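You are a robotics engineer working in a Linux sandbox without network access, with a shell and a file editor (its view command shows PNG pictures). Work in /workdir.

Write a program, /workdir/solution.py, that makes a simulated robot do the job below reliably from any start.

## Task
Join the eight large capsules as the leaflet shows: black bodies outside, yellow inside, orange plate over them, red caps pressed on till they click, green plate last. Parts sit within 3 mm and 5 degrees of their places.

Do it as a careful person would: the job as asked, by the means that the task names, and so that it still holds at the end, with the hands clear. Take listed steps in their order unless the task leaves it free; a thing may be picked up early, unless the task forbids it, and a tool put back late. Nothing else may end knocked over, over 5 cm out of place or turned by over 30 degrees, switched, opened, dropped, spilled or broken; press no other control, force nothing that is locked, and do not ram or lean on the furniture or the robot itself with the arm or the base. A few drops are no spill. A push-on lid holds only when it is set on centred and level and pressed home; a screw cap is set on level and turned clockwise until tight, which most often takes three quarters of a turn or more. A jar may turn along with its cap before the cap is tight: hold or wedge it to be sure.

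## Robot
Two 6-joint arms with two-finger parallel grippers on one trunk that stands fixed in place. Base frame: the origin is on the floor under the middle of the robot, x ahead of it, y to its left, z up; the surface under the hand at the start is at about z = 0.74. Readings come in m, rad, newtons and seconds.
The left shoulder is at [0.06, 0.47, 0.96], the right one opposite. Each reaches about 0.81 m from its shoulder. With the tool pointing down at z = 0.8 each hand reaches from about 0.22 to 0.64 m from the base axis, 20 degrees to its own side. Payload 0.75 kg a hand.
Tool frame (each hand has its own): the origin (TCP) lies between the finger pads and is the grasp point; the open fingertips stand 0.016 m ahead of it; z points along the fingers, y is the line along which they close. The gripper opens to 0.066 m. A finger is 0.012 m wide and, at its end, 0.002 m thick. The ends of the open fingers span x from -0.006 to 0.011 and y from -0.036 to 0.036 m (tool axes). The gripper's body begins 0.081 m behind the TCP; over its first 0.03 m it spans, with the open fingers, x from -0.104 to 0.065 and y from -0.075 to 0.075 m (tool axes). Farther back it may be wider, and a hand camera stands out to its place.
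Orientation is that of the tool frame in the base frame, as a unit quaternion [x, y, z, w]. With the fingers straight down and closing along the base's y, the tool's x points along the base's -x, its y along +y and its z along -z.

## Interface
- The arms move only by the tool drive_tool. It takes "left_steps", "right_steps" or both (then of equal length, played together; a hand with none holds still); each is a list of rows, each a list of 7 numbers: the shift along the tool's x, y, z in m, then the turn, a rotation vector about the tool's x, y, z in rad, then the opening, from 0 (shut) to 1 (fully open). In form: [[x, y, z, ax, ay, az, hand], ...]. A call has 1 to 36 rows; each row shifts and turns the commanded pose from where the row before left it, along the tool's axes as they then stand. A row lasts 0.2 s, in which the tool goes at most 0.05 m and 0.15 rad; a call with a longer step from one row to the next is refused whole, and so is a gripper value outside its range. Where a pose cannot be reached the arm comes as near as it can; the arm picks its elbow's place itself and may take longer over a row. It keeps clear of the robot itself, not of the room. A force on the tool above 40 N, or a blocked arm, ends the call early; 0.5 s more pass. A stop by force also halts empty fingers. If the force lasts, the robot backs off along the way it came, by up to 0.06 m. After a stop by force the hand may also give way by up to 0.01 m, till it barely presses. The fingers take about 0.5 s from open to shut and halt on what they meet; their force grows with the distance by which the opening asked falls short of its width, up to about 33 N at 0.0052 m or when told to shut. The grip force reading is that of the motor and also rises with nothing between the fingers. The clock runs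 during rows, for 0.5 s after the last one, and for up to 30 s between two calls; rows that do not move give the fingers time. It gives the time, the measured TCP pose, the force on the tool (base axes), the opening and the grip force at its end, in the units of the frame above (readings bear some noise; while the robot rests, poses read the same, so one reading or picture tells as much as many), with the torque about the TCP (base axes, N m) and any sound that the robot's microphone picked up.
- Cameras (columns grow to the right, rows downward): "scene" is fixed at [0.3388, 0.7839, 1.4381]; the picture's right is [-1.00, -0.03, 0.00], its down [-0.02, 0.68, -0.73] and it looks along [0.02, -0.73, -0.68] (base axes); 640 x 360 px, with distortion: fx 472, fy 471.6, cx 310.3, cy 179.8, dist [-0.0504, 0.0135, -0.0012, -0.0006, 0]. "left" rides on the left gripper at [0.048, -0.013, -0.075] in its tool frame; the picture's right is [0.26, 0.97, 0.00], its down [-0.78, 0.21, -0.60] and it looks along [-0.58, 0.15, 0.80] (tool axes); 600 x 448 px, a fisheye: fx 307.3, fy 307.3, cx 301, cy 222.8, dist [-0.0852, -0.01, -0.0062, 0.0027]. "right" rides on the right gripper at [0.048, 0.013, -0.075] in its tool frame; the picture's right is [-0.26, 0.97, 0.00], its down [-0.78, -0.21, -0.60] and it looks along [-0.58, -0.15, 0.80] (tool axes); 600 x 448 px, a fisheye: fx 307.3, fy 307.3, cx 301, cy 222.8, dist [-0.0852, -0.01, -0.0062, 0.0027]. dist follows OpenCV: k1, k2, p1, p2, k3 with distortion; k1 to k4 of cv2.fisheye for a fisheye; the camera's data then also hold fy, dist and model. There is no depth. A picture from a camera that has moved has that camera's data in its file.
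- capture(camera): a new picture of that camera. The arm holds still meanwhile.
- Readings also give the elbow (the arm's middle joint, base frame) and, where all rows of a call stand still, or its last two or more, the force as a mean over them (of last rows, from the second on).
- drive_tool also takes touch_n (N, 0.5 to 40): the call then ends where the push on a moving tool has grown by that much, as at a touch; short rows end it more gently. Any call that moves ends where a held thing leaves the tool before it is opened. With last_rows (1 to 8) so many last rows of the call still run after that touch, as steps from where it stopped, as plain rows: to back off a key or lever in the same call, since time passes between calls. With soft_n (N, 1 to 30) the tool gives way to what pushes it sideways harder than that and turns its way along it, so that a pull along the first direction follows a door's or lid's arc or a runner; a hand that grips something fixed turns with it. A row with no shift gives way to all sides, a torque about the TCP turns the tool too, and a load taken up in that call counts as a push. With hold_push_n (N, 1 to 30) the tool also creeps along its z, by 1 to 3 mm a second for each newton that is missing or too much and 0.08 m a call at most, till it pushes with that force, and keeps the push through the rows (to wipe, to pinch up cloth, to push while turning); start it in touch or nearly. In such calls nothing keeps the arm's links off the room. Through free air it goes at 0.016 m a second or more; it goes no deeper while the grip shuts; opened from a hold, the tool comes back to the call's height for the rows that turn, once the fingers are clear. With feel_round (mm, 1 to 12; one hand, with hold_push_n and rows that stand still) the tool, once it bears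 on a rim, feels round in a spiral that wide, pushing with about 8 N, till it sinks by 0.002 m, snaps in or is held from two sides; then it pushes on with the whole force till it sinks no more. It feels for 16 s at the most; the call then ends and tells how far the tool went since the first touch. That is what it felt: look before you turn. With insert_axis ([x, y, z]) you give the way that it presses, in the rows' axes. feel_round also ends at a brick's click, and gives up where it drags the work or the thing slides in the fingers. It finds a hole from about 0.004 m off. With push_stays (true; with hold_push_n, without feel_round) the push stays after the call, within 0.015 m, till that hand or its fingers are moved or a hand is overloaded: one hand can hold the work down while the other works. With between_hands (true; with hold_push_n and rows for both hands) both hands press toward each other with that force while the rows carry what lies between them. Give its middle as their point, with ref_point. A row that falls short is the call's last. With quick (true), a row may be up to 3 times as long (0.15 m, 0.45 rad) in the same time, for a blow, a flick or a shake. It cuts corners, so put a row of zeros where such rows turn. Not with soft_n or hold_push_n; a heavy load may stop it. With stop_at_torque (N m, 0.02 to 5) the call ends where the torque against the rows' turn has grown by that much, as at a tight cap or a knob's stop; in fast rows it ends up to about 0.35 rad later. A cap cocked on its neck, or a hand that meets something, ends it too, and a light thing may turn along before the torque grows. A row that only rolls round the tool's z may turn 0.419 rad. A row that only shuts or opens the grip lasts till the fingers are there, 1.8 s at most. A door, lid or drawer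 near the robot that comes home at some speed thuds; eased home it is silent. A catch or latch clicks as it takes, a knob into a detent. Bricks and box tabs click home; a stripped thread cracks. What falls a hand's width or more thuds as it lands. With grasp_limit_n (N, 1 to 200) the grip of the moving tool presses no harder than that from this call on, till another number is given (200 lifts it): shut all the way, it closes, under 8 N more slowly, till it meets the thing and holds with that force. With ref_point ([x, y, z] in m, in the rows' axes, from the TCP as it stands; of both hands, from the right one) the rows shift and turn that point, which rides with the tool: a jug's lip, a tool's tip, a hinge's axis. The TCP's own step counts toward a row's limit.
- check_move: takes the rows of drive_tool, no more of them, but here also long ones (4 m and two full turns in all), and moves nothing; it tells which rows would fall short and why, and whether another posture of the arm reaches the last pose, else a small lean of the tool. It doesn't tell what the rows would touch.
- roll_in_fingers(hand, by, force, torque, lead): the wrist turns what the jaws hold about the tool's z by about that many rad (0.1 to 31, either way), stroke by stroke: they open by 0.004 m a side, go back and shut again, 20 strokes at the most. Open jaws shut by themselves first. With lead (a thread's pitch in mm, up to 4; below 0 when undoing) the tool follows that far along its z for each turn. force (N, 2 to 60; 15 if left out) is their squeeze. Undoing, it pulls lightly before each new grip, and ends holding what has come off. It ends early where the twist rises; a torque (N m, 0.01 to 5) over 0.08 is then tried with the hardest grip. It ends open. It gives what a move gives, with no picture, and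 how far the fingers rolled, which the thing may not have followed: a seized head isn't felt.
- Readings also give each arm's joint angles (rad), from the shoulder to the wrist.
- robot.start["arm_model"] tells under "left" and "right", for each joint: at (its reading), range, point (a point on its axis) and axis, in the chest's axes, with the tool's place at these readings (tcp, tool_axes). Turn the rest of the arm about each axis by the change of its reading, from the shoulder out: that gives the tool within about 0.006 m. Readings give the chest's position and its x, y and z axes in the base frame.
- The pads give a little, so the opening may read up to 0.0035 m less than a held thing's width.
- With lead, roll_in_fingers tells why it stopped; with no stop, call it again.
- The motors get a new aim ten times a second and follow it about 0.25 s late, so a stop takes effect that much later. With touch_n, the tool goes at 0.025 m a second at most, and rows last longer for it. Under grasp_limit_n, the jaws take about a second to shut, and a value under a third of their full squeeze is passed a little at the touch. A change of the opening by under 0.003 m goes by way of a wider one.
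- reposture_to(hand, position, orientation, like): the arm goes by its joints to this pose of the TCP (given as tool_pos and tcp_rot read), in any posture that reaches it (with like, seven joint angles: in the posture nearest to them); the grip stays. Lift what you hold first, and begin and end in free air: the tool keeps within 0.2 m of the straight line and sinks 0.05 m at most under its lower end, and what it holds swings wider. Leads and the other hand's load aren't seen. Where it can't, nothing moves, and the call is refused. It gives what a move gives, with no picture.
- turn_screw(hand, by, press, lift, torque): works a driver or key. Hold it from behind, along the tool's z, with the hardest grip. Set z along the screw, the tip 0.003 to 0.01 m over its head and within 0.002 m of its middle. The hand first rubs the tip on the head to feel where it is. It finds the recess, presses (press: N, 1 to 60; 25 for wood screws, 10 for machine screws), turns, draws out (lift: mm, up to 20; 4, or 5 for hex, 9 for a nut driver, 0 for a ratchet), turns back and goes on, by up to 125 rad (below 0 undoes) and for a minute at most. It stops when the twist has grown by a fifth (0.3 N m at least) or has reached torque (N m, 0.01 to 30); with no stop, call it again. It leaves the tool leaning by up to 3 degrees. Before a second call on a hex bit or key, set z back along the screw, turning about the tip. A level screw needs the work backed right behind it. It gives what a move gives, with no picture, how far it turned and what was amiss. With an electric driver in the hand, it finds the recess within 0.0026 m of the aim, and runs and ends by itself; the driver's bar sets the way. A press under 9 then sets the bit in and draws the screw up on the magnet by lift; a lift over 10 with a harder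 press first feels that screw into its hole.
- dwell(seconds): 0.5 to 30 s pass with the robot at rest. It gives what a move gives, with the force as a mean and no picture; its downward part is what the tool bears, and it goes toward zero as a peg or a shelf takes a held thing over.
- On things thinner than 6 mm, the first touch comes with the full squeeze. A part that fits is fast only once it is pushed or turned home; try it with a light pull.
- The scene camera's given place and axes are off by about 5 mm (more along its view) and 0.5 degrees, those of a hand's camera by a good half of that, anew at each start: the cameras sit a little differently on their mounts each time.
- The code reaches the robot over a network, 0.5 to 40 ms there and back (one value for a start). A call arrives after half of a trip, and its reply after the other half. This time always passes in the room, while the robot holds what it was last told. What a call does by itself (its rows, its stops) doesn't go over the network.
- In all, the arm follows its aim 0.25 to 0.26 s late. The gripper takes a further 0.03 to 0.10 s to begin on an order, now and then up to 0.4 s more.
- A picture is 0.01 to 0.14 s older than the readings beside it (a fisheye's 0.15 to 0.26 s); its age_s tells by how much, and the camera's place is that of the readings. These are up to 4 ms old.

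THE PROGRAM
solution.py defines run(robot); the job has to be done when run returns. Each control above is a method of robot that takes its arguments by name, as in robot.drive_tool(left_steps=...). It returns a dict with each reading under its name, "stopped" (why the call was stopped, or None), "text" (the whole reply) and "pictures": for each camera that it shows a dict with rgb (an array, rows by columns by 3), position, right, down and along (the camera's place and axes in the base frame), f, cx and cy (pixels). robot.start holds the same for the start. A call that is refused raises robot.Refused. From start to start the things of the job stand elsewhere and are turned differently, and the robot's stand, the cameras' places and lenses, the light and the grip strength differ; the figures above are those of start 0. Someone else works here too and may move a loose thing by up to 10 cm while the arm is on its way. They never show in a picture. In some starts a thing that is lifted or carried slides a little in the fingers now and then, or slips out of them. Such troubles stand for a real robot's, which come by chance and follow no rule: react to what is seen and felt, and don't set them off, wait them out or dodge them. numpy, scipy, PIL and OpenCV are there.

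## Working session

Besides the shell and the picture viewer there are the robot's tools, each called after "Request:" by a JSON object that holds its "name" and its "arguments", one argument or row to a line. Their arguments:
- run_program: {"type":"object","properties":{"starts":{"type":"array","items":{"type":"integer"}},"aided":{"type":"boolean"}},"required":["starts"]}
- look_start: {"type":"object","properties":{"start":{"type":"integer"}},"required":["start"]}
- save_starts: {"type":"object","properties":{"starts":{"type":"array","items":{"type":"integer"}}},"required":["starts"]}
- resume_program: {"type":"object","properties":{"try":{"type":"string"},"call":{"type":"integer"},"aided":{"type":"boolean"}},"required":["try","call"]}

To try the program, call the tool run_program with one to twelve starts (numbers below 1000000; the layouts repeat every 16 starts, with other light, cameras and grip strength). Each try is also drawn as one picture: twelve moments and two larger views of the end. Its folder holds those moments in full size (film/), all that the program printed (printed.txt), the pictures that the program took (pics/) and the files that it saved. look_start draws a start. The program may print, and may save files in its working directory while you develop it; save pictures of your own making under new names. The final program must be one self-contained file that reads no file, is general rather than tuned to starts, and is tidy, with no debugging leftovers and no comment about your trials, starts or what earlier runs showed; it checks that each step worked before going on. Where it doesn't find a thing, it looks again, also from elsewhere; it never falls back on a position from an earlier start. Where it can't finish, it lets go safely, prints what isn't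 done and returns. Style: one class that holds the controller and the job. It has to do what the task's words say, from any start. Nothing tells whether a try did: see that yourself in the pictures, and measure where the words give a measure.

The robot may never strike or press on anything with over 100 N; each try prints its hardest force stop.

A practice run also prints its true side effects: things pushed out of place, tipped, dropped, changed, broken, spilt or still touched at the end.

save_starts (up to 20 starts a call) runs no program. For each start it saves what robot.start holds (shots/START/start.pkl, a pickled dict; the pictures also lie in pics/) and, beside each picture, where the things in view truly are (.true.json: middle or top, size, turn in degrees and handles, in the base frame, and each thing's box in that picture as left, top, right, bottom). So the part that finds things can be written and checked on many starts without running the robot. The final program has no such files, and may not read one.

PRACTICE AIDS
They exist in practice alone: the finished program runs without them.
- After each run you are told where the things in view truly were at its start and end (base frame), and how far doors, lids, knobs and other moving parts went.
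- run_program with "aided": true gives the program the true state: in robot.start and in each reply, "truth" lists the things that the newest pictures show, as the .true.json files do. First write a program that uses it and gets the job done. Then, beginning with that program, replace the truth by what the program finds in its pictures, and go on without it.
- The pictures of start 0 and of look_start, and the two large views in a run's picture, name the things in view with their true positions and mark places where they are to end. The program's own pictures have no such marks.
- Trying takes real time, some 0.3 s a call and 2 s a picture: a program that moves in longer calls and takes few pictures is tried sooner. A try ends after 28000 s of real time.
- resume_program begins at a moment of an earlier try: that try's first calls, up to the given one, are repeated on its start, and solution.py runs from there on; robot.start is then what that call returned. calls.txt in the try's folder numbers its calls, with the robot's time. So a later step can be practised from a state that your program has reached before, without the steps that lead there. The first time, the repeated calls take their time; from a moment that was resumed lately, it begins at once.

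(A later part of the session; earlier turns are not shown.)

```bash
cd /workdir; cat src/a_*.py src/b_*.py src/c_*.py
```

```text
"""Joins eight capsules in the plate fixture, as the leaflet shows.

All places are in the fixture's frame: its origin is on the floor under the middle of the base plate, x points
away from the robot and y along the plate. The arms' readings are some degrees off, so each hand camera keeps
measuring its own pose from the fixture's edges, and a filter learns each arm's errors from that.
"""
import re
from types import SimpleNamespace

import cv2
import numpy as np
from scipy.spatial.transform import Rotation

# ---------------------------------------------------------------------------------------------- geometry

UP = np.array([0.0, 0.0, 1.0])


def spin(axis, angle):
    """Rotation matrices about a coordinate axis."""
    turn = np.zeros(np.shape(angle) + (3, 3))
    i, j = (axis + 1) % 3, (axis + 2) % 3
    turn[..., axis, axis] = 1
    turn[..., i, i] = turn[..., j, j] = np.cos(angle)
    turn[..., j, i] = np.sin(angle)
    turn[..., i, j] = -np.sin(angle)
    return turn


def pose(place=(0, 0, 0), turn=np.eye(3)):
    place = np.asarray(place, float)
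    out = np.zeros(np.broadcast_shapes(place.shape[:-1], turn.shape[:-2]) + (4, 4))
    out[..., :3, :3], out[..., :3, 3], out[..., 3, 3] = turn, place, 1
    return out


def inverse(frame):
    back = frame[..., :3, :3].swapaxes(-1, -2)
    return pose(-(back @ frame[..., :3, 3:])[..., 0], back)


def apply(frame, points):
    """Points given in a frame, in that frame's parent."""
    points = np.asarray(points, float)
    shift = frame[..., :3, 3] if points.ndim == 1 else frame[..., None, :3, 3]
    return (frame[..., :3, :3] @ points.T).swapaxes(-1, -min(points.ndim, 2)) + shift


def turn_of(vector):
    return Rotation.from_rotvec(vector).as_matrix()


def vector_of(turn):
    return Rotation.from_matrix(turn).as_rotvec()


def twist(step, pivot=(0, 0, 0)):
    """The motion that turns by step[3:] about the pivot and shifts by step[:3]."""
    turn = turn_of(step[3:])
    return pose(step[:3] + pivot - turn @ pivot, turn)


def difference(start, end):
    """Shift and turn from one pose to another, in their parent's axes."""
    return np.r_[end[:3, 3] - start[:3, 3], vector_of(end[:3, :3] @ start[:3, :3].T)]


def shifted(frame, shift):
    return pose(frame[..., :3, 3] + shift, frame[..., :3, :3])


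def unit(vector):
    return vector / (np.linalg.norm(vector, axis=-1, keepdims=True) + 1e-12)


def hand_turn(heading, pitch):
    """Fingers down, closing level; a positive pitch tips them toward the heading and brings the camera low."""
    return spin(2, heading) @ spin(1, np.pi - pitch)


# ---------------------------------------------------------------------------------------------- the arms

UPPER_ARM = np.array([0.05955, 0.0, 0.3])
FOREARM, WRIST_TO_TCP = 0.3, 0.1997
JOINT_LOW = np.array([-2.6, -1.7, 0.42, -2.2, 0.16, -2.9])
JOINT_HIGH = np.array([2.6, 1.24, 2.95, 2.2, 2.1, 2.9])
AIM_HIGH = np.array([3.0, 1.215, 3.05, 3.0, 2.19, 2.96])         # the motors are never aimed beyond this
STIFFNESS = np.array([43.0, 265.0, 227.0, 10.4, 37.0, 10.4])     # of the motors, N m / rad
FRICTION = np.array([4.5, 13.0, 9.0, 4.5, 5.5, 5.5]) * 1e-3      # how far each joint trails its aim, rad
LEAST_TURN = np.array([0.4, 0.6, 0.8, 1.5, 1.0, 4.0]) * 1e-3      # a joint is left alone for less than this, rad
FULL_GAP = 0.066


def chain(shoulder, joints):
    """The tool's pose, a point on each joint's axis, and the axes."""
    turns = [spin(2, joints[0])]
    for axis, angle in ((1, joints[1]), (1, joints[2] - np.pi / 2), (0, joints[3]), (1, joints[4]), (0, joints[5])):
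        turns.append(turns[-1] @ spin(axis, angle))
    elbow = shoulder + turns[1] @ UPPER_ARM
    wrist = elbow + turns[2][:, 0] * FOREARM
    tool = pose(wrist + turns[5][:, 0] * WRIST_TO_TCP, turns[5] @ spin(1, np.pi / 2))
    axes = [turn[:, axis] for turn, axis in zip(turns, (2, 1, 1, 0, 1, 0))]
    return tool, np.array([shoulder, shoulder, elbow, wrist, wrist, wrist]), np.array(axes)


def jacobian(shoulder, joints):
    tool, points, axes = chain(shoulder, joints)
    return np.c_[np.cross(axes, tool[:3, 3] - points), axes].T


def solve_joints(shoulder, tool):
    """Elbow-up joint angles for tool poses; NaN beyond the arm's length."""
    wrist = tool[..., :3, 3] - tool[..., :3, 2] * WRIST_TO_TCP - shoulder
    span, upper = np.linalg.norm(wrist, axis=-1), np.linalg.norm(UPPER_ARM)
    crank = np.arctan2(UPPER_ARM[0], UPPER_ARM[2])
    with np.errstate(invalid="ignore"):
        at_shoulder = np.arccos((upper ** 2 + span ** 2 - FOREARM ** 2) / (2 * upper * span))
        at_elbow = np.arccos((upper ** 2 + FOREARM ** 2 - span ** 2) / (2 * upper * FOREARM))
    waist = np.arctan2(wrist[..., 1], wrist[..., 0])
    lift = np.arccos(wrist[..., 2] / span) - at_shoulder - crank
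    bend = np.pi - at_elbow + crank
    forearm = spin(2, waist) @ spin(1, lift + bend - np.pi / 2)
    rest = forearm.swapaxes(-1, -2) @ tool[..., :3, :3] @ spin(1, -np.pi / 2)
    return np.stack([waist, lift, bend, np.arctan2(rest[..., 1, 0], -rest[..., 2, 0]),
                     np.arccos(np.clip(rest[..., 0, 0], -1, 1)), np.arctan2(rest[..., 0, 1], rest[..., 0, 2])], -1)


def joint_room(joints):
    """How far the joints are from the nearest limit, in rad; negative when out of reach."""
    return np.nan_to_num(np.minimum(joints - JOINT_LOW, JOINT_HIGH - joints).min(-1), nan=-1.0)


# ---------------------------------------------------------------------------------------------- pictures

# An edge's kind says how (light, warmth, greenness) change from its outside to its inside, scaled to about 1.
WOOD, WALL, GREEN, TINT, SHADE, ORANGE = range(6)
SIGNATURES = np.array([[0, 2, 0], [1.7, 0, 0], [0, 0, 2.5], [0, 2.9, 0], [3.3, 0, 0], [0, 1, 0]], np.float32)
EITHER_WAY = np.array([False, False, False, True, True, False])


def prepare(raw):
    """A picture with its lens, its colour features and the mask of the pixels that can show the table."""
    turn = Rotation.from_matrix(np.array([raw["right"], raw["down"], raw["along"]]).T).as_matrix()
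    colour = cv2.GaussianBlur(raw["rgb"].astype(np.float32), (0, 0), 0.8)
    red, green, blue = np.moveaxis(np.log(colour + 15), -1, 0)
    features = np.dstack([np.log(colour.mean(2) + 15), red - blue, green - (red + blue) / 2])
    free, fisheye = np.zeros(colour.shape[:2], bool), raw.get("model") == "fisheye"
    free[3:-3, 3:-3] = True
    if fisheye:
        down, right = (np.indices(free.shape) - [[[raw["cy"]]], [[raw["cx"]]]]) / raw["f"]
        free &= (np.hypot(right, down) < 0.94) & (down < 0.6)
    return SimpleNamespace(colour=colour, features=features, free=free, fisheye=fisheye,
                           focal=np.array([raw["f"], raw.get("fy", raw["f"])]),
                           centre=np.array([raw["cx"], raw["cy"]]), lens=np.array(raw["dist"]),
                           camera=pose(raw["position"], turn))


def project(picture, points):
    """Pixels of points given in the camera's frame."""
    k, side = picture.lens, points[..., :2]
    if picture.fisheye:
        radius = np.linalg.norm(side, axis=-1) + 1e-12
        angle = np.minimum(np.arctan2(radius, points[..., 2]), 1.45)
        flat = side * (angle * np.polyval(np.r_[k[::-1], 1], angle ** 2) / radius)[..., None]
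    else:
        flat = side / np.maximum(points[..., 2:], 1e-3)
        square = (flat ** 2).sum(-1, keepdims=True)
        skew = k[[3, 2]]
        flat = flat * (np.polyval([k[4], k[1], k[0], 1], square) + 2 * (flat @ skew)[..., None]) + skew * square
    return picture.centre + picture.focal * flat


def pixels_of(picture, points):
    return project(picture, apply(inverse(picture.camera), points))


def on_level(picture, pixels, height):
    """Where the pixels' rays meet a level plane."""
    flat = ((np.reshape(pixels, (-1, 1, 2)) - picture.centre) / picture.focal).astype(float)
    undo = cv2.fisheye.undistortPoints if picture.fisheye else cv2.undistortPoints
    flat = undo(flat, np.eye(3), picture.lens)[:, 0]
    rays = np.c_[flat, np.ones(len(flat))] @ picture.camera[:3, :3].T
    return picture.camera[:3, 3] + rays * (height - picture.camera[2, 3]) / np.minimum(rays[:, 2:], -1e-3)


def sample(image, pixels):
    pixels = np.atleast_3d(pixels[None] if pixels.ndim == 2 else pixels).astype(np.float32)
    return cv2.remap(image, pixels[..., 0], pixels[..., 1], cv2.INTER_LINEAR, borderMode=cv2.BORDER_REPLICATE)


def lookup(image, pixels):
    rows, columns = image.shape[:2]
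    return image[np.clip(np.rint(pixels[..., 1]), 0, rows - 1).astype(int),
                 np.clip(np.rint(pixels[..., 0]), 0, columns - 1).astype(int)]


def pixel_slopes(picture, view, points, pivot):
    """How the points' pixels move with a twist of their object about the pivot."""
    seen = apply(view, points)
    by_shift = np.stack([project(picture, seen + 1e-5 * axis) for axis in view[:3, :3].T], -1)
    by_shift = (by_shift - project(picture, seen)[..., None]) / 1e-5
    return np.concatenate([by_shift, np.cross((points - pivot)[:, None], by_shift)], -1)


def edge_normals(picture, view, points, along, outward):
    """Pixels of edge points and the edges' outward normals in the picture."""
    pixels = project(picture, apply(view, points))
    run = project(picture, apply(view, points + 1e-4 * along)) - pixels
    out = project(picture, apply(view, points + 1e-4 * outward)) - pixels
    normals = unit(run[:, ::-1] * [1, -1])
    return pixels, normals * np.sign((normals * out).sum(1))[:, None]


def rim_outline(edges):
    """The outline of level rims; rows of edges are point, outward direction and kind."""
    def outline(picture, view):
        points, outward = edges[:, :3], edges[:, 3:6]
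        pixels, normals = edge_normals(picture, view, points, np.cross(UP, outward), outward)
        facing = (unit(inverse(view)[:3, 3] - points) * outward).sum(1)
        keep = (unit(apply(view, points))[:, 2] > 0.45) & (np.abs(facing - 0.14) > 0.06) & lookup(picture.free, pixels)
        kinds = np.where(facing > 0.14, WALL, edges[:, 6]).astype(int)[keep]

        def contrast(lines):
            values = (sample(picture.features, lines) * SIGNATURES[kinds][:, None]).sum(2)
            drop = values[:, :-4] - values[:, 4:]
            return np.where(EITHER_WAY[kinds][:, None], np.abs(drop), drop) * lookup(picture.free, lines[:, 2:-2])
        return SimpleNamespace(points=points[keep], pixels=pixels[keep], normals=normals[keep], kinds=kinds,
                               contrast=contrast)
    return outline


def trace(picture, edges, reach):
    """Offsets and strengths of the fitting edges along each normal."""
    steps = np.arange(-reach - 2, reach + 3)
    lines = edges.pixels[:, None] + steps[:, None] * edges.normals[:, None]
    contrast, colour = edges.contrast(lines), sample(picture.colour, lines)
    slope = np.linalg.norm(colour[:, 2:] - colour[:, :-2], axis=2)
    before, here, after = slope[:, :-2], slope[:, 1:-1], slope[:, 2:]
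    offsets = steps[2:-2] + 0.5 * (before - after) / np.minimum(before - 2 * here + after, -1e-6)
    peaks = (here >= before) & (here > after) & (contrast > 0.25)
    return np.where(peaks, offsets, 0), np.where(peaks, np.minimum(contrast, 1), 0)


def fit(picture, view, outline, spread, pivot=np.zeros(3), guess=None, blurs=(3, 2, 1.2, 0.8, 0.6, 0.6), noise=2.0):
    """Moves an object by twist(spread @ z) till its outline lies on the picture's edges; z is a unit normal a priori.

    view is the object's pose in the camera's frame. Gives the step, z, its information and how much was matched.
    """
    z = np.zeros(spread.shape[1]) if guess is None else guess.copy()
    prior = np.eye(len(z))
    information, weights = prior, np.zeros(1)
    for blur in blurs:
        motion = twist(spread @ z, pivot)
        edges = outline(picture, view @ motion)
        if len(edges.points) < 6:
            weights = np.zeros(1)
            break
        slopes = pixel_slopes(picture, view, apply(motion, edges.points), apply(motion, pivot))
        slopes = np.einsum("ni,nik->nk", edges.normals, slopes) @ spread
        offsets, strengths = trace(picture, edges, int(2.5 * blur + 2))
        change, rows = np.zeros(len(z)), np.arange(len(offsets))
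        for _ in range(3):
            support = strengths / (1 + ((offsets - (slopes @ change)[:, None]) / blur) ** 2) ** 2
            best = support.argmax(1)
            weights = support[rows, best]
            weighted = slopes.T * weights / noise ** 2
            information = weighted @ slopes + prior
            change = np.linalg.solve(information, weighted @ offsets[rows, best] - z)
        z += change
    return SimpleNamespace(step=spread @ z, z=z, information=information, score=weights.sum(), share=weights.mean())


def best_fit(picture, view, outline, spread, pivot, guesses, **options):
    """The best of the fits that begin at these guesses."""
    return max((fit(picture, view, outline, spread, pivot, guess, **options) for guess in guesses),
               key=lambda found: found.score - 0.3 * found.z @ found.z)


def lattice(*axes):
    return np.stack(np.meshgrid(*axes), -1).reshape(-1, len(axes)).astype(float)


def search(picture, view, outline, spread, pivot=np.zeros(3), tries=4000):
    """Like fit, for level rims that may lie far from where they are expected."""
    edges, random = outline(picture, view), np.random.default_rng(0)
    chosen = random.permutation(len(edges.points))[:400]
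    slopes = (pixel_slopes(picture, view, edges.points[chosen], pivot) @ spread).astype(np.float32)
    if len(chosen) < 12 or np.linalg.norm(slopes, axis=(1, 2)).mean() < 3:
        return fit(picture, view, outline, spread, pivot)
    small = cv2.resize(picture.features, None, fx=0.5, fy=0.5, interpolation=cv2.INTER_AREA)
    across, down = cv2.Sobel(small, -1, 1, 0) / 4, cv2.Sobel(small, -1, 0, 1) / 4
    bins = np.rint(np.arctan2(*edges.normals[chosen].T[::-1]) * 6 / np.pi).astype(int) % 12
    keys, which = np.unique(edges.kinds[chosen] * 12 + bins, return_inverse=True)
    maps = []
    for kind, angle in zip(keys // 12, keys % 12 * np.pi / 6):
        x, y = across @ SIGNATURES[kind], down @ SIGNATURES[kind]
        drop, skew = -x * np.cos(angle) - y * np.sin(angle), np.abs(y * np.cos(angle) - x * np.sin(angle))
        drop = np.clip((np.abs(drop) if EITHER_WAY[kind] else drop) - skew, 0, 0.7) * picture.free[::2, ::2]
        maps.append(cv2.GaussianBlur(cv2.dilate(drop.astype(np.float32), np.ones((2, 2))), (0, 0), 1))
    maps, pixels = np.array(maps), edges.pixels[chosen, :, None].astype(np.float32)

    def ranked(guesses):
        at = ((pixels + slopes @ guesses.T.astype(np.float32)) / 2 + 0.5).astype(int)
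        hits = maps[which[:, None], at[:, 1].clip(0, maps.shape[1] - 1), at[:, 0].clip(0, maps.shape[2] - 1)]
        return guesses[np.argsort(0.3 * (guesses ** 2).sum(1) - hits.sum(0))]

    guesses = ranked(random.normal(size=(tries, spread.shape[1])))
    for scatter in (0.3, 0.15, 0.08):
        near = np.repeat(guesses[:30], 40, 0)
        guesses = ranked(np.vstack([guesses[:30], near + scatter * random.normal(size=near.shape)]))
    distinct = [np.zeros(spread.shape[1])]
    for guess in guesses[:200]:
        if len(distinct) < 5 and all(np.abs(slopes @ (guess - other)).mean() > 3 for other in distinct):
            distinct.append(guess)
    return best_fit(picture, view, outline, spread, pivot, distinct)


def finger_outline(gap):
    """The straight edges of both fingertips that a hand camera sees against the table."""
    corners = np.array([[8.48, 0, 15.12], [8.48, 2.36, 15.12], [-1.21, 0, 15.14], [14.64, 15.09, -15], [-21.1, 5.49, -40]])
    corners = corners / 1e3 + [0, gap / 2, 0]
    rows = [np.r_[start + (end - start) * t, end - start, start + (end - start) * t - finger.mean(0)]
            for finger in (corners, corners * [1, -1, 1])
            for (start, end), count in ((finger[[1, 3]], 14), (finger[[0, 2]], 7), (finger[[2, 4]], 16))
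            for t in np.linspace(0.12, 0.88, count)]
    points, along, outward = np.hsplit(np.array(rows), 3)

    def outline(picture, view):
        def contrast(lines):
            light = sample(picture.features, lines)[..., 0]
            return (light[:, 4:] - light[:, :-4]) * 2 * (light[:, :-4] < 4.85)
        pixels, normals = edge_normals(picture, view, points, unit(along), unit(outward))
        return SimpleNamespace(points=points, pixels=pixels, normals=normals, contrast=contrast)
    return outline


def patches(mask, least):
    """The pixels of each connected patch of a mask."""
    count, labels, stats, _ = cv2.connectedComponentsWithStats(mask.astype(np.uint8))
    return [np.argwhere(labels == k)[:, ::-1] for k in range(1, count) if stats[k, cv2.CC_STAT_AREA] >= least]


# ---------------------------------------------------------------------------------------------- the kit

TABLE, BOARD, RACK_TOP, PEG_TOP, STEEL_TOP, BASE_TOP, PIN_TOP = 0.74, 0.752, 0.766, 0.759, 0.764, 0.778, 0.814
BUILT_TOP, TABLE_EDGE = 0.805, -0.24
BOARD_MIDDLE, BOARD_HALF = np.array([-0.035, 0.0]), np.array([0.1593, 0.3145])
PLATE_HALF, STEEL_HALF, RACK_HALF = np.array([0.029, 0.098]), np.array([0.045, 0.11]), np.array([0.015, 0.0762])
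HOLES = np.array([(x, y) for x in (0.014, -0.014) for y in (-0.054, -0.018, 0.018, 0.054)])
PINS = np.array([(0, -0.084), (0, 0.084)])
RACKS = np.array([(-0.02, 0.22), (-0.11, 0.22)])
RACK_HOLES = np.array([(x, y + step) for x, y in RACKS for step in (-0.06, -0.02, 0.02, 0.06)])
PEGS = RACK_HOLES * [1, -1]
PLATE_RESTS = np.array([(-0.125, 0.0), (0.09, -0.213)])
RESTS = np.array([(x, y + step) for x, y in PLATE_RESTS for step in (-0.036, 0.036)])
REST_HALF, REST_TOP = np.array([0.024, 0.005]), 0.764
PAD = np.array([0.0036, 0.0, 0.0095])          # the point between the fingertips that holds a thing, tool frame
TIP, TIP_HALF = np.array([0.0036, 0.0, 0.0151]), np.array([0.0045, 0.0, 0.0])
HEADINGS = np.arange(48) * np.pi / 24


def corners(middle, half, heading=0.0):
    signs = np.array([(-1, -1), (1, -1), (1, 1), (-1, 1)])
    return signs * half @ spin(2, heading)[:2, :2].T + np.asarray(middle)[:2]


def ring_edges(centres, height, radius, kind, hole=True, count=12):
    angles = (np.arange(count) + 0.5) * 2 * np.pi / count
    spokes = np.c_[np.cos(angles), np.sin(angles), 0 * angles]
    return np.vstack([np.c_[spokes * radius + [x, y, height], -spokes if hole else spokes, np.full(count, kind)]
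                      for x, y in centres])


def box_edges(centre, height, half, kind, step=0.008):
    rows = []
    for axis in (0, 1):
        across, along, length = np.eye(3)[axis], np.eye(3)[1 - axis], half[1 - axis] - 0.004
        for side in (-1, 1):
            rows += [np.r_[np.r_[centre, height] + side * half[axis] * across + t * along, side * across, kind]
                     for t in np.linspace(-length, length, int(2 * length / step) + 2)]
    return np.array(rows)


def plate_edges(height, kind, hole, pin_hole):
    return np.vstack([box_edges((0, 0), height, PLATE_HALF, kind), ring_edges(HOLES, height, hole, kind),
                      ring_edges(PINS, height, pin_hole, kind, count=8)])


LANDMARKS = np.vstack([box_edges(BOARD_MIDDLE, BOARD, BOARD_HALF, TINT, 0.012),
                       *(box_edges(rack, RACK_TOP, RACK_HALF, WOOD) for rack in RACKS),
                       ring_edges(RACK_HOLES, RACK_TOP, 0.0074, WALL), ring_edges(PEGS, PEG_TOP, 0.0061, WOOD, False),
                       box_edges((0, 0), STEEL_TOP, STEEL_HALF, SHADE), box_edges((0, 0), BASE_TOP, PLATE_HALF, GREEN),
                       ring_edges(HOLES, BASE_TOP, 0.0076, GREEN, count=16)])


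def way_to_hold(turns, holds, costs, width, gap):
    """A thing's poses in the hand when the pads, turned like that, are at these points of it, and the fingers' gaps."""
    return SimpleNamespace(grips=inverse(pose(holds - turns @ PAD, turns)).reshape(-1, 4, 4), costs=np.repeat(costs, len(turns)),
                           width=width, gap=gap, release=min(width + 0.007, FULL_GAP))


def solid(profile, hold, tilts, mouth=None):
    """A part that is round about its z, held at that height and at rest at these tilts.

    The profile lists height over its middle and radius, in mm.
    """
    profile = np.array(profile) / 1e3
    radius, rings = profile[:, 1].max(), [ring_edges([(0, 0)], *ring, 0, False, 24) for ring in profile]
    normals = [ring[:, 3:6] * rise - UP * flare for ring, (rise, flare) in zip(rings, unit(np.gradient(profile, axis=0)))]
    normals[0], normals[-1] = normals[0] * 0 - UP, normals[-1] * 0 + UP
    turns, shallow = hand_turn(0, np.arange(72) * np.pi / 36), np.array([0, 0.002])[:, None, None]
    across = way_to_hold(turns, hold * UP - shallow * turns[:, :, 2], [0, 0.3], 2 * radius, 2 * radius + 0.02)
    return SimpleNamespace(hull=np.vstack(rings)[:, :3], normals=np.vstack(normals), half=profile[-1, 0], radius=radius,
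                           tilts=tilts, mouth=mouth, tips=-profile[-1:, :1] * UP, spins=spin(2, HEADINGS), ways=[across])


def plate(half, kind, hole):
    """A plate of that half thickness; it is held across or, far from the robot, between a hole and its end."""
    def pad_heights(turns, depth):
        return half - depth - (np.array([(-0.0048, 0, 0.0056), (0.0049, 0, 0.0056)]) @ turns[:, 2].T).min(0)

    turns, along = hand_turn(np.pi / 2, np.arange(-12, 13) * np.pi / 36), np.arange(-4, 5) * 0.012
    holds = along[:, None, None] * np.eye(3)[1] + pad_heights(turns, min(2 * half, half + 0.004))[:, None] * UP
    across = way_to_hold(turns, holds, 300 * along ** 2, 2 * PLATE_HALF[0], FULL_GAP)
    turns, ends = hand_turn(0, np.arange(-6, 7) * np.pi / 36), corners((0, 0), np.array([HOLES[0, 0], 0.079]))
    holds = np.c_[ends, np.zeros(4)][:, None] + pad_heights(turns, 0.006)[:, None] * UP
    by_end = way_to_hold(turns, holds, [3] * 4, 0.038, 0.046)
    rim = box_edges((0, 0), 0, PLATE_HALF, 0)[:, :3]
    return SimpleNamespace(hull=np.vstack([rim + half * UP, rim - half * UP]), half=half, spins=spin(2, np.array([0, np.pi])),
                           edges=plate_edges(half, kind, hole, 0.00445), tips=np.c_[PINS, [-half] * 2], ways=[across, by_end])


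BODY = solid([(-17, 1.8), (-16.2, 3.8), (-14.5, 5.7), (-12.3, 6.7), (-10, 7), (16.9, 7), (16.95, 7), (17, 7)],
             0.009, (0, np.pi / 2))
CAP = solid([(-10.2, 8.4), (-10.1, 8.4), (2.5, 8.4), (4.5, 8.1), (6.5, 7.2), (8.2, 5.7), (9.5, 3.6), (10.2, 1)],
            0.001, (0, 2.04, 2.67, np.pi), ring_edges([(0, 0)], -0.0102, 0.0078, 0)[:, :3])
PARTS = {"yellow": BODY, "black": BODY, "red": CAP}
PLATES = {"orange": plate(0.003, ORANGE, 0.00785), "green": plate(0.0065, GREEN, 0.0087)}
SHAPES = {**PARTS, **PLATES}

# The leaflet's steps: what goes where, and from how far above its seat it is guided.
STEPS = [*(("yellow", np.r_[HOLES[k], 0.781], 0.014) for k in (1, 2, 5, 6)),
         *(("black", np.r_[HOLES[k], 0.781], 0.014) for k in (0, 3, 4, 7)),
         ("orange", 0.781 * UP, 0.036),
         *(("red", np.r_[hole, 0.7945], 0.014) for hole in HOLES),
         ("green", 0.7905 * UP, 0.030)]
COVERED = {"orange": ("yellow", "black"), "green": ("red",)}
```

```bash
cd /workdir; cat src/d_*.py src/e_*.py
```

```text
# ---------------------------------------------------------------------------------------------- room for the hand

MAP_CORNER, MAP_CELL, MAP_SHAPE = np.array([-0.6, -0.9]), 0.002, (550, 900)
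TALLEST = BOARD + 2 * BODY.half                 # no loose part stands higher
HOVER = 0.05


def finger_slices(gap):
    """Points round the finger on the tool's +y side, for each of several cuts from its tip to its root."""
    sections = np.array([[15.5, -1.5, 8.8, 0, 2.6], [-15, -12.5, 15, 2, 15.5], [-40, -22, 22, 4, 30], [-55, -30, 30, 4, 44]])
    slices = []
    for z in (15.5, 12, 8, 4, 0, -5, -10, -15, -22, -30, -38, -46, -55, -68):
        back, front, inner, outer = (np.interp(-z, -sections[:, 0], column) for column in sections[:, 1:].T)
        slices.append(np.array([(x, y + gap * 500, z) for x in np.linspace(back, front, 3 if z > -12 else 5)
                                for y in np.linspace(inner, outer, 2 if z > -12 else 3)]) / 1e3)
    return slices


def hand_points(gap):
    """Points on the fingers, and round the gripper's body with some margin, in the tool frame."""
    finger = np.vstack(finger_slices(gap))
    body = [(x, y, -74) for x in np.linspace(-42, 42, 7) for y in np.linspace(-82, 82, 13)]
    cameras = [(-55, -76), (-68, -78), (-81, -81), (-95, -84), (-110, -88), (-114, -105), (-114, -125),
               (40, -57), (52, -59), (63, -64), (70, -73), (76, -84), (76, -100)]
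    body += [(x, y, z) for x, z in cameras for y in np.linspace(-38, 38, 7)]
    return np.vstack([finger, finger * [1, -1, 1], np.array(body) / 1e3])


def cells(points):
    return np.clip((points[..., :2] - MAP_CORNER) / MAP_CELL, 0, np.subtract(MAP_SHAPE, 1)).astype(int)


def height_at(heights, points):
    at = cells(np.asarray(points))
    return heights[at[..., 0], at[..., 1]]


def raise_area(heights, points, top):
    """Raises a height map to top within the convex hull of the points."""
    mask = np.zeros(MAP_SHAPE, np.uint8)
    at = (np.asarray(points)[:, 1::-1] - MAP_CORNER[::-1]) / MAP_CELL - 0.5
    cv2.fillConvexPoly(mask, cv2.convexHull(np.rint(at * 16).astype(np.int32)), 1, shift=4)
    np.maximum(heights, top, out=heights, where=mask > 0)


def raise_disc(heights, centre, radius, top):
    raise_area(heights, ring_edges([centre[:2]], 0, radius, 0), top)


def widened(heights, margin):
    size = 2 * round(margin / MAP_CELL) + 1
    return cv2.dilate(heights, cv2.getStructuringElement(cv2.MORPH_ELLIPSE, (size, size)))


def clearance(heights, tools, points):
    """How far the lowest of the points stays above the height map, for each tool pose."""
    placed = apply(tools, points)
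    return (placed[..., 2] - height_at(heights, placed)).min(-1)


def fixture_heights():
    heights = np.full(MAP_SHAPE, TABLE, np.float32)
    boxes = [(BOARD_MIDDLE, BOARD_HALF, BOARD), ((0, 0), STEEL_HALF, STEEL_TOP), ((0, 0), PLATE_HALF, BASE_TOP),
             *((rack, RACK_HALF, RACK_TOP) for rack in RACKS), *((rest, REST_HALF, REST_TOP) for rest in RESTS)]
    for middle, half, top in boxes:
        raise_area(heights, corners(middle, half - MAP_CELL / 2), top)
    for centres, radius, top in ((PEGS, 0.0055, PEG_TOP), (PINS, 0.0035, PIN_TOP)):
        for centre in centres:
            raise_disc(heights, centre, radius, top)
    return heights


def floor_levels():
    """The levels on which a loose part may rest; 0 where none can be."""
    levels = np.zeros(MAP_SHAPE, np.float32)
    for middle, half, top in (((0.02, 0), (0.27, 0.58), TABLE), (BOARD_MIDDLE, BOARD_HALF + 0.002, BOARD),
                              ((0, 0), STEEL_HALF, STEEL_TOP), ((0, 0), PLATE_HALF, BASE_TOP),
                              *((rack, RACK_HALF, RACK_TOP) for rack in RACKS)):
        raise_area(levels, corners(middle, half), top)
    return levels


def spread_out(points, spacing, count):
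    """The first few of the points that keep a spacing from each other."""
    chosen = []
    while len(points) and len(chosen) < count:
        chosen.append(points[0])
        points = points[np.linalg.norm(points - points[0], axis=1) > spacing]
    return chosen


# ---------------------------------------------------------------------------------------------- finding parts

BOARD_SPOTS = np.array([(x, y, BOARD) for x in np.arange(-0.18, 0.12, 0.01) for y in np.arange(-0.3, 0.3, 0.01)])
BOARD_SPOTS = BOARD_SPOTS[height_at(widened(fixture_heights(), 0.02), BOARD_SPOTS) < BOARD + 0.001]
SOCKETS = np.vstack([np.c_[RACK_HOLES, [BOARD] * 8], np.c_[HOLES, [STEEL_TOP] * 8]]) + BODY.half * UP
TABLE_GRID = np.dstack(np.meshgrid(np.arange(-0.28, 0.3, 0.004), np.arange(-0.58, 0.58, 0.004), 0, indexing="ij"))
TABLE_GRID[..., 2] = np.maximum(height_at(floor_levels(), TABLE_GRID), BOARD) + 0.013


def ramp(values, middle, width):
    return np.clip((values - middle) / width + 0.5, 0, 1)


def sharpened(values):
    """A map with each soft edge made into a step at its middle."""
    high, low = cv2.dilate(values, np.ones((7, 7))), cv2.erode(values, np.ones((7, 7)))
    return low + (high - low) * ramp((values - low) / (high - low + 1e-6), 0.5, 0.3)


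def in_view(picture, points):
    ahead = unit(apply(inverse(picture.camera), points))[..., 2] > 0.55
    return ahead & lookup(picture.free, pixels_of(picture, points))


def in_sight(picture, points, heights):
    """Which points show in a picture steeply enough, with nothing of the height map before them."""
    sight = picture.camera[:3, 3] - points
    between = points + sight * np.linspace(0.03, 0.4, 8)[:, None, None]
    return in_view(picture, points) & (unit(sight)[:, 2] > 0.55) & (height_at(heights, between) < between[..., 2]).all(0)


def board_colour(picture):
    """The colour features of the white board's brighter half, in a list that is empty if too little of it shows."""
    seen = BOARD_SPOTS[in_view(picture, BOARD_SPOTS)]
    if len(seen) < 60:
        return []
    features = lookup(picture.features, pixels_of(picture, seen))
    return [np.median(features[features[:, 0] >= np.median(features[:, 0])], 0)]


def add_colour_maps(picture, whites):
    """Notes how much each pixel looks like each kind of thing, and masks off what is dark beyond the table."""
    white = np.median(whites or [(5.35, 0.1, 0.03)], 0).astype(np.float32)
    light, warmth, green = np.moveaxis(picture.features - white, -1, 0)
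    red_green, green_blue = warmth / 2 - green, warmth / 2 + green
    tests = {"red": [ramp(-green, 0.2, 0.2)],
             "yellow": [ramp(np.maximum(green_blue, sharpened(green_blue)), 0.54, 0.2), ramp(-red_green, -0.56, 0.12), ramp(red_green, 0.05, 0.1)],
             "black": [ramp(-light, 0.8, 0.4), ramp(-np.abs(red_green - 0.03), -0.22, 0.1),
                       ramp(-np.abs(green_blue - 0.03), -0.25, 0.1)],
             "orange": [ramp(red_green, 0.45, 0.2), ramp(green, -0.1, 0.1), ramp(green_blue, 0.3, 0.2)],
             "green": [ramp(green, 0.16, 0.12), ramp(-red_green, 0.15, 0.1)]}
    tests["hollow"] = tests["red"] + [ramp(white[0] + white[2] - np.log(picture.colour[..., 1] + 15), 1.8, 0.3)]
    picture.maps = {kind: np.minimum.reduce(maps) for kind, maps in tests.items()}
    picture.unhidden, dark = picture.free.copy(), np.nonzero(picture.free & (picture.maps["black"] > 0))
    if len(dark[0]):
        picture.free[dark] = on_level(picture, np.c_[dark[::-1]], TABLE)[:, 0] > TABLE_EDGE + 0.002


def contour(pixels):
    return cv2.convexHull(np.asarray(pixels, np.float32))[:, 0]


def silhouette(picture, frame, points):
    return contour(pixels_of(picture, apply(frame, points)))


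def covered(shape, polygons, margin=0):
    """The mask of the pixels in convex polygons and within a margin round them."""
    mask = np.zeros(shape[:2], np.uint8)
    for polygon in polygons:
        polygon = np.rint(polygon.clip(-2000, 2000) * 16).astype(np.int32)
        cv2.fillConvexPoly(mask, polygon, 1, shift=4)
        cv2.polylines(mask, [np.r_[polygon, polygon[:1]]], False, 1, 2 * margin + 1, shift=4)
    return mask > 0


def without(picture, things):
    """The picture with these things masked off."""
    hidden = covered(picture.free.shape, [silhouette(picture, thing.pose, thing.shape.hull) for thing in things], 2)
    return SimpleNamespace(**{**vars(picture), "free": picture.free & ~hidden})


def solid_outline(kind, count=48):
    """The outline of a body or cap against whatever is neither of its colour nor as dark as the fingers."""
    shape = SHAPES[kind]

    def outline(picture, view):
        facing = (unit(inverse(view)[:3, 3] - shape.hull) * shape.normals).sum(1)
        hull = shape.hull[np.isin(shape.hull[:, 2], shape.hull[facing > 0.3, 2])]
        pixels = project(picture, apply(view, hull))
        ring = cv2.convexHull(pixels.astype(np.float32), returnPoints=False)[:, 0]
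        ring = np.r_[ring, ring[0]]
        way = np.r_[0, np.cumsum(np.linalg.norm(np.diff(pixels[ring], axis=0), axis=1))]
        marks = (np.arange(count) + 0.5) / count * way[-1]
        along = np.array([np.interp(marks, way, column) for column in np.c_[hull[ring], pixels[ring]].T]).T
        points, pixels = along[:, :3], along[:, 3:]
        normals = unit((np.roll(pixels, 1, 0) - np.roll(pixels, -1, 0))[:, ::-1] * [1, -1])
        normals *= np.sign((normals * (pixels - pixels.mean(0))).sum())

        def contrast(lines):
            own, dark = sample(picture.maps[kind], lines), sample(picture.maps["black"], lines)
            return own[:, :-4] - np.maximum(own, dark)[:, 4:]
        return SimpleNamespace(points=points, pixels=pixels, normals=normals, contrast=contrast)
    return outline


def fit_held(picture, kind, frame):
    """The pose of a part between the fingers, which close along its y; it may have slid far from where it was."""
    view, outline, blurs = inverse(picture.camera) @ frame, solid_outline(kind), (4, 2, 1.2, 0.8, 0.6)
    near = fit(picture, view, outline, np.diag([0.0025, 0.0006, 0.0015, 0.01, 0.03, 0.001]), blurs=blurs)
    far = best_fit(picture, view, outline, np.diag([0.004, 0.0006, 0.006, 0.01, 0.03, 0.001]), np.zeros(3),
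                   lattice((-1, 0, 1), 0, (-1.2, 0, 1.2), 0, 0, 0), blurs=blurs, noise=1.0)
    found = far if far.score > 1.25 * near.score + 2 else near
    return frame @ twist(found.step) if found.share > 0.13 else frame


def part_turn(heading, tilt):
    """A part's axes when its top leans toward the heading."""
    return spin(2, heading) @ spin(1, tilt)


def tilt_of(frame):
    return np.arccos(np.clip(frame[2, 2], -1, 1))


def stands_at(thing, seat):
    """Whether a thing is upright over its seat, though it may lean or stick there."""
    aside = np.abs(apply(thing.pose, thing.shape.tips) - seat) - np.abs(thing.shape.tips)
    return tilt_of(thing.pose) < 0.5 and np.linalg.norm(aside[:, :2], axis=1).max() < (0.009 if thing.shape is BODY else 0.006)


def pixels_for(picture, place, length):
    """How many pixels a length takes up at a place."""
    return int(picture.focal[0] * length / np.linalg.norm(picture.camera[:3, 3] - place))


def matched(picture, kind, frame, reach):
    """How much of a part's colour lies where it would show, in discs of its width, and where it fits best.

    Its sides count for little where they are seen at a slant, for there they mirror the table.
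    """
    shape, eye = SHAPES[kind], apply(inverse(frame), picture.camera[:3, 3])
    pixels = pixels_of(picture, apply(frame, shape.hull))
    facing = (unit(eye - shape.hull) * shape.normals).sum(1)
    low = np.floor(pixels.min(0)) - 1
    size = (np.ceil(pixels.max(0)) - low + 2).astype(int)
    if size.max() > 250 or (facing > 0.4).sum() < 3:
        return -1.0, frame

    def tally(name, polygon, price):
        stencil = cv2.resize(covered(3 * size[::-1], [(polygon - low) * 3 + 1]).astype(np.float32), size, interpolation=cv2.INTER_AREA)
        window = np.dstack(np.meshgrid(*(start + np.arange(-reach, length + reach) for start, length in zip(low, size))))
        return cv2.matchTemplate((lookup(picture.maps[name], window) - np.float32(price)) * lookup(picture.free, window), stencil, cv2.TM_CCORR)

    scores = 1.2 * tally(kind, contour(pixels), 0.2) + 0.8 * tally(kind, contour(pixels[facing > 0.4]), 0.95)
    if shape.mouth is not None:
        scores -= tally("hollow", contour(pixels), 0)
        if facing[0] > 0.1:
            scores += 2.5 * tally("hollow", silhouette(picture, frame, shape.mouth), 0.1)
    near = np.maximum(scores - scores.max() + 0.02 * abs(scores.max()) + 1e-3, 0)
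    shift = (np.indices(near.shape)[::-1] * near).sum((1, 2)) / near.sum() - reach
    place = on_level(picture, pixels_of(picture, frame[:3, 3]) + shift, frame[2, 3])[0]
    return scores.max() / (np.pi * (picture.focal[0] * shape.radius / np.linalg.norm(eye)) ** 2), pose(place, frame[:3, :3])


def rest_height(shape, turn):
    return -(shape.hull @ turn[2]).min()


def tilted(shape, spot, tilt):
    """A part's poses, by heading, when it leans on the level where it would stand upright at the spot."""
    turns = part_turn(HEADINGS, tilt)
    return pose(spot + (rest_height(shape, turns[0]) - shape.half) * UP, turns)


def resting(picture, kind, pixel, level, tilt, heading, reach):
    """A part that rests on a level at this tilt and heading, matched near a pixel."""
    turn = part_turn(heading, tilt)
    place = on_level(picture, pixel, level + rest_height(SHAPES[kind], turn))[0]
    score, frame = matched(picture, kind, pose(place, turn), reach)
    return SimpleNamespace(kind=kind, pose=frame, heading=heading, score=score, lead=0.0, sure=True)


def best_rest(picture, kind, pixel, level, reach):
    """The likeliest of the ways a part may rest, with its lead over the one whose top points elsewhere."""
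    found = []
    for tilt in SHAPES[kind].tilts:
        def rated(heading):
            return resting(picture, kind, pixel, level, tilt, heading, reach)
        options = [rated(heading) for heading in np.arange(12 if 0 < tilt < np.pi else 1) * np.pi / 6]
        first = max(options, key=lambda option: option.score)
        for option in [first] + [other for other in options if np.cos(other.heading - first.heading) < -0.99]:
            for step in (0.26, 0.13, 0.06) if len(options) > 1 else ():
                option = max(option, rated(option.heading - step), rated(option.heading + step), key=lambda one: one.score)
            found.append(option)
    found[0].score += 0.35 * (SHAPES[kind] is BODY)
    best = max(found, key=lambda option: option.score)
    best.lead = best.score - max(other.score for other in found if other.pose[:3, 2] @ best.pose[:3, 2] < 0.6)
    return best


def surround(picture, pixels):
    """Pixels a little outside a patch."""
    spokes = ring_edges([(0, 0)], 0, 1, 0, count=24)[:, :2]
    return pixels[(pixels @ spokes.T).argmax(0)] + 3.5 * spokes


def in_socket(picture, kind, pixel):
    """A body that stands in the hole of a rack or of the base plate that shows nearest to a pixel, or None.

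    From straight above, an empty hole looks just like a black body; such a sighting is not sure.
    """
    socket = SOCKETS[np.linalg.norm(pixels_of(picture, SOCKETS + BODY.half * UP) - pixel, axis=1).argmin()]
    score, frame = matched(picture, kind, pose(socket), 8)
    if score > 0.6 and np.linalg.norm(frame[:3, 3] - socket) < 0.002:
        sure = kind != "black" or unit(picture.camera[:3, 3] - socket)[2] < 0.97
        return SimpleNamespace(kind=kind, pose=pose(socket), score=score, lead=1.0, sure=sure)
    return None


def sightings(picture, kind, floor, ground):
    """The parts of a kind in a picture; how they rest is told only for those seen closely from above."""
    shape, holes, light = SHAPES[kind], pixels_of(picture, SOCKETS - 0.006 * UP), picture.features[..., 0]
    mask = cv2.morphologyEx((picture.free & (picture.maps[kind] > 0.5)).astype(np.uint8), cv2.MORPH_OPEN, np.ones((3, 3)))
    for pixels in patches(mask, 20):
        middle, ring = pixels.mean(0), surround(picture, pixels)
        spot = on_level(picture, middle, BOARD + shape.half)
        sight, level = picture.camera[:3, 3] - spot[0], float(height_at(floor, spot[0]))
        distance = np.linalg.norm(sight)
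        size = picture.focal[0] * shape.radius / distance
        if not (1.8 < len(pixels) / size ** 2 < 16 and level > 0 and in_sight(picture, spot + 0.02 * UP, ground)[0]):
            continue
        whole = lookup(picture.unhidden, ring).all()
        close = whole and distance < 0.2 and sight[2] > 0.88 * distance
        hole_gap, reach = np.linalg.norm(holes - middle, axis=1).min() / size, int(size * 1.2) + 1
        seen = in_socket(picture, kind, middle) if shape is BODY and distance < 0.33 and hole_gap < 3 else None
        if not seen:
            blurred = np.percentile(lookup(light, ring), 40) - np.median(lookup(light, pixels)) < 0.42
            if kind == "black" and (hole_gap < 1 or blurred):
                continue
            seen = best_rest(picture, kind, middle, level, reach) if close else resting(picture, kind, middle, level, 0, 0, reach)
        seen.doubt = distance * (0.3 + np.arccos(sight[2] / distance)) + (not close) + (not whole)
        if seen.score > 0.45:
            yield seen


def best_box(evidence):
    """The level pose of the plate-sized box on the table grid that holds the most evidence, and how full it is."""
    best = (-1.0, None)
    for heading in np.arange(36) * np.pi / 36:
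        stencil = covered((53, 53), [corners((0, 0), PLATE_HALF, heading)[:, ::-1] / 0.004 + 26]).astype(np.float32)
        sums = cv2.filter2D(evidence, -1, stencil / stencil.sum(), borderType=cv2.BORDER_CONSTANT)
        if sums.max() > best[0]:
            best = sums.max(), pose(TABLE_GRID.reshape(-1, 3)[sums.argmax()], spin(2, heading))
    return best
```

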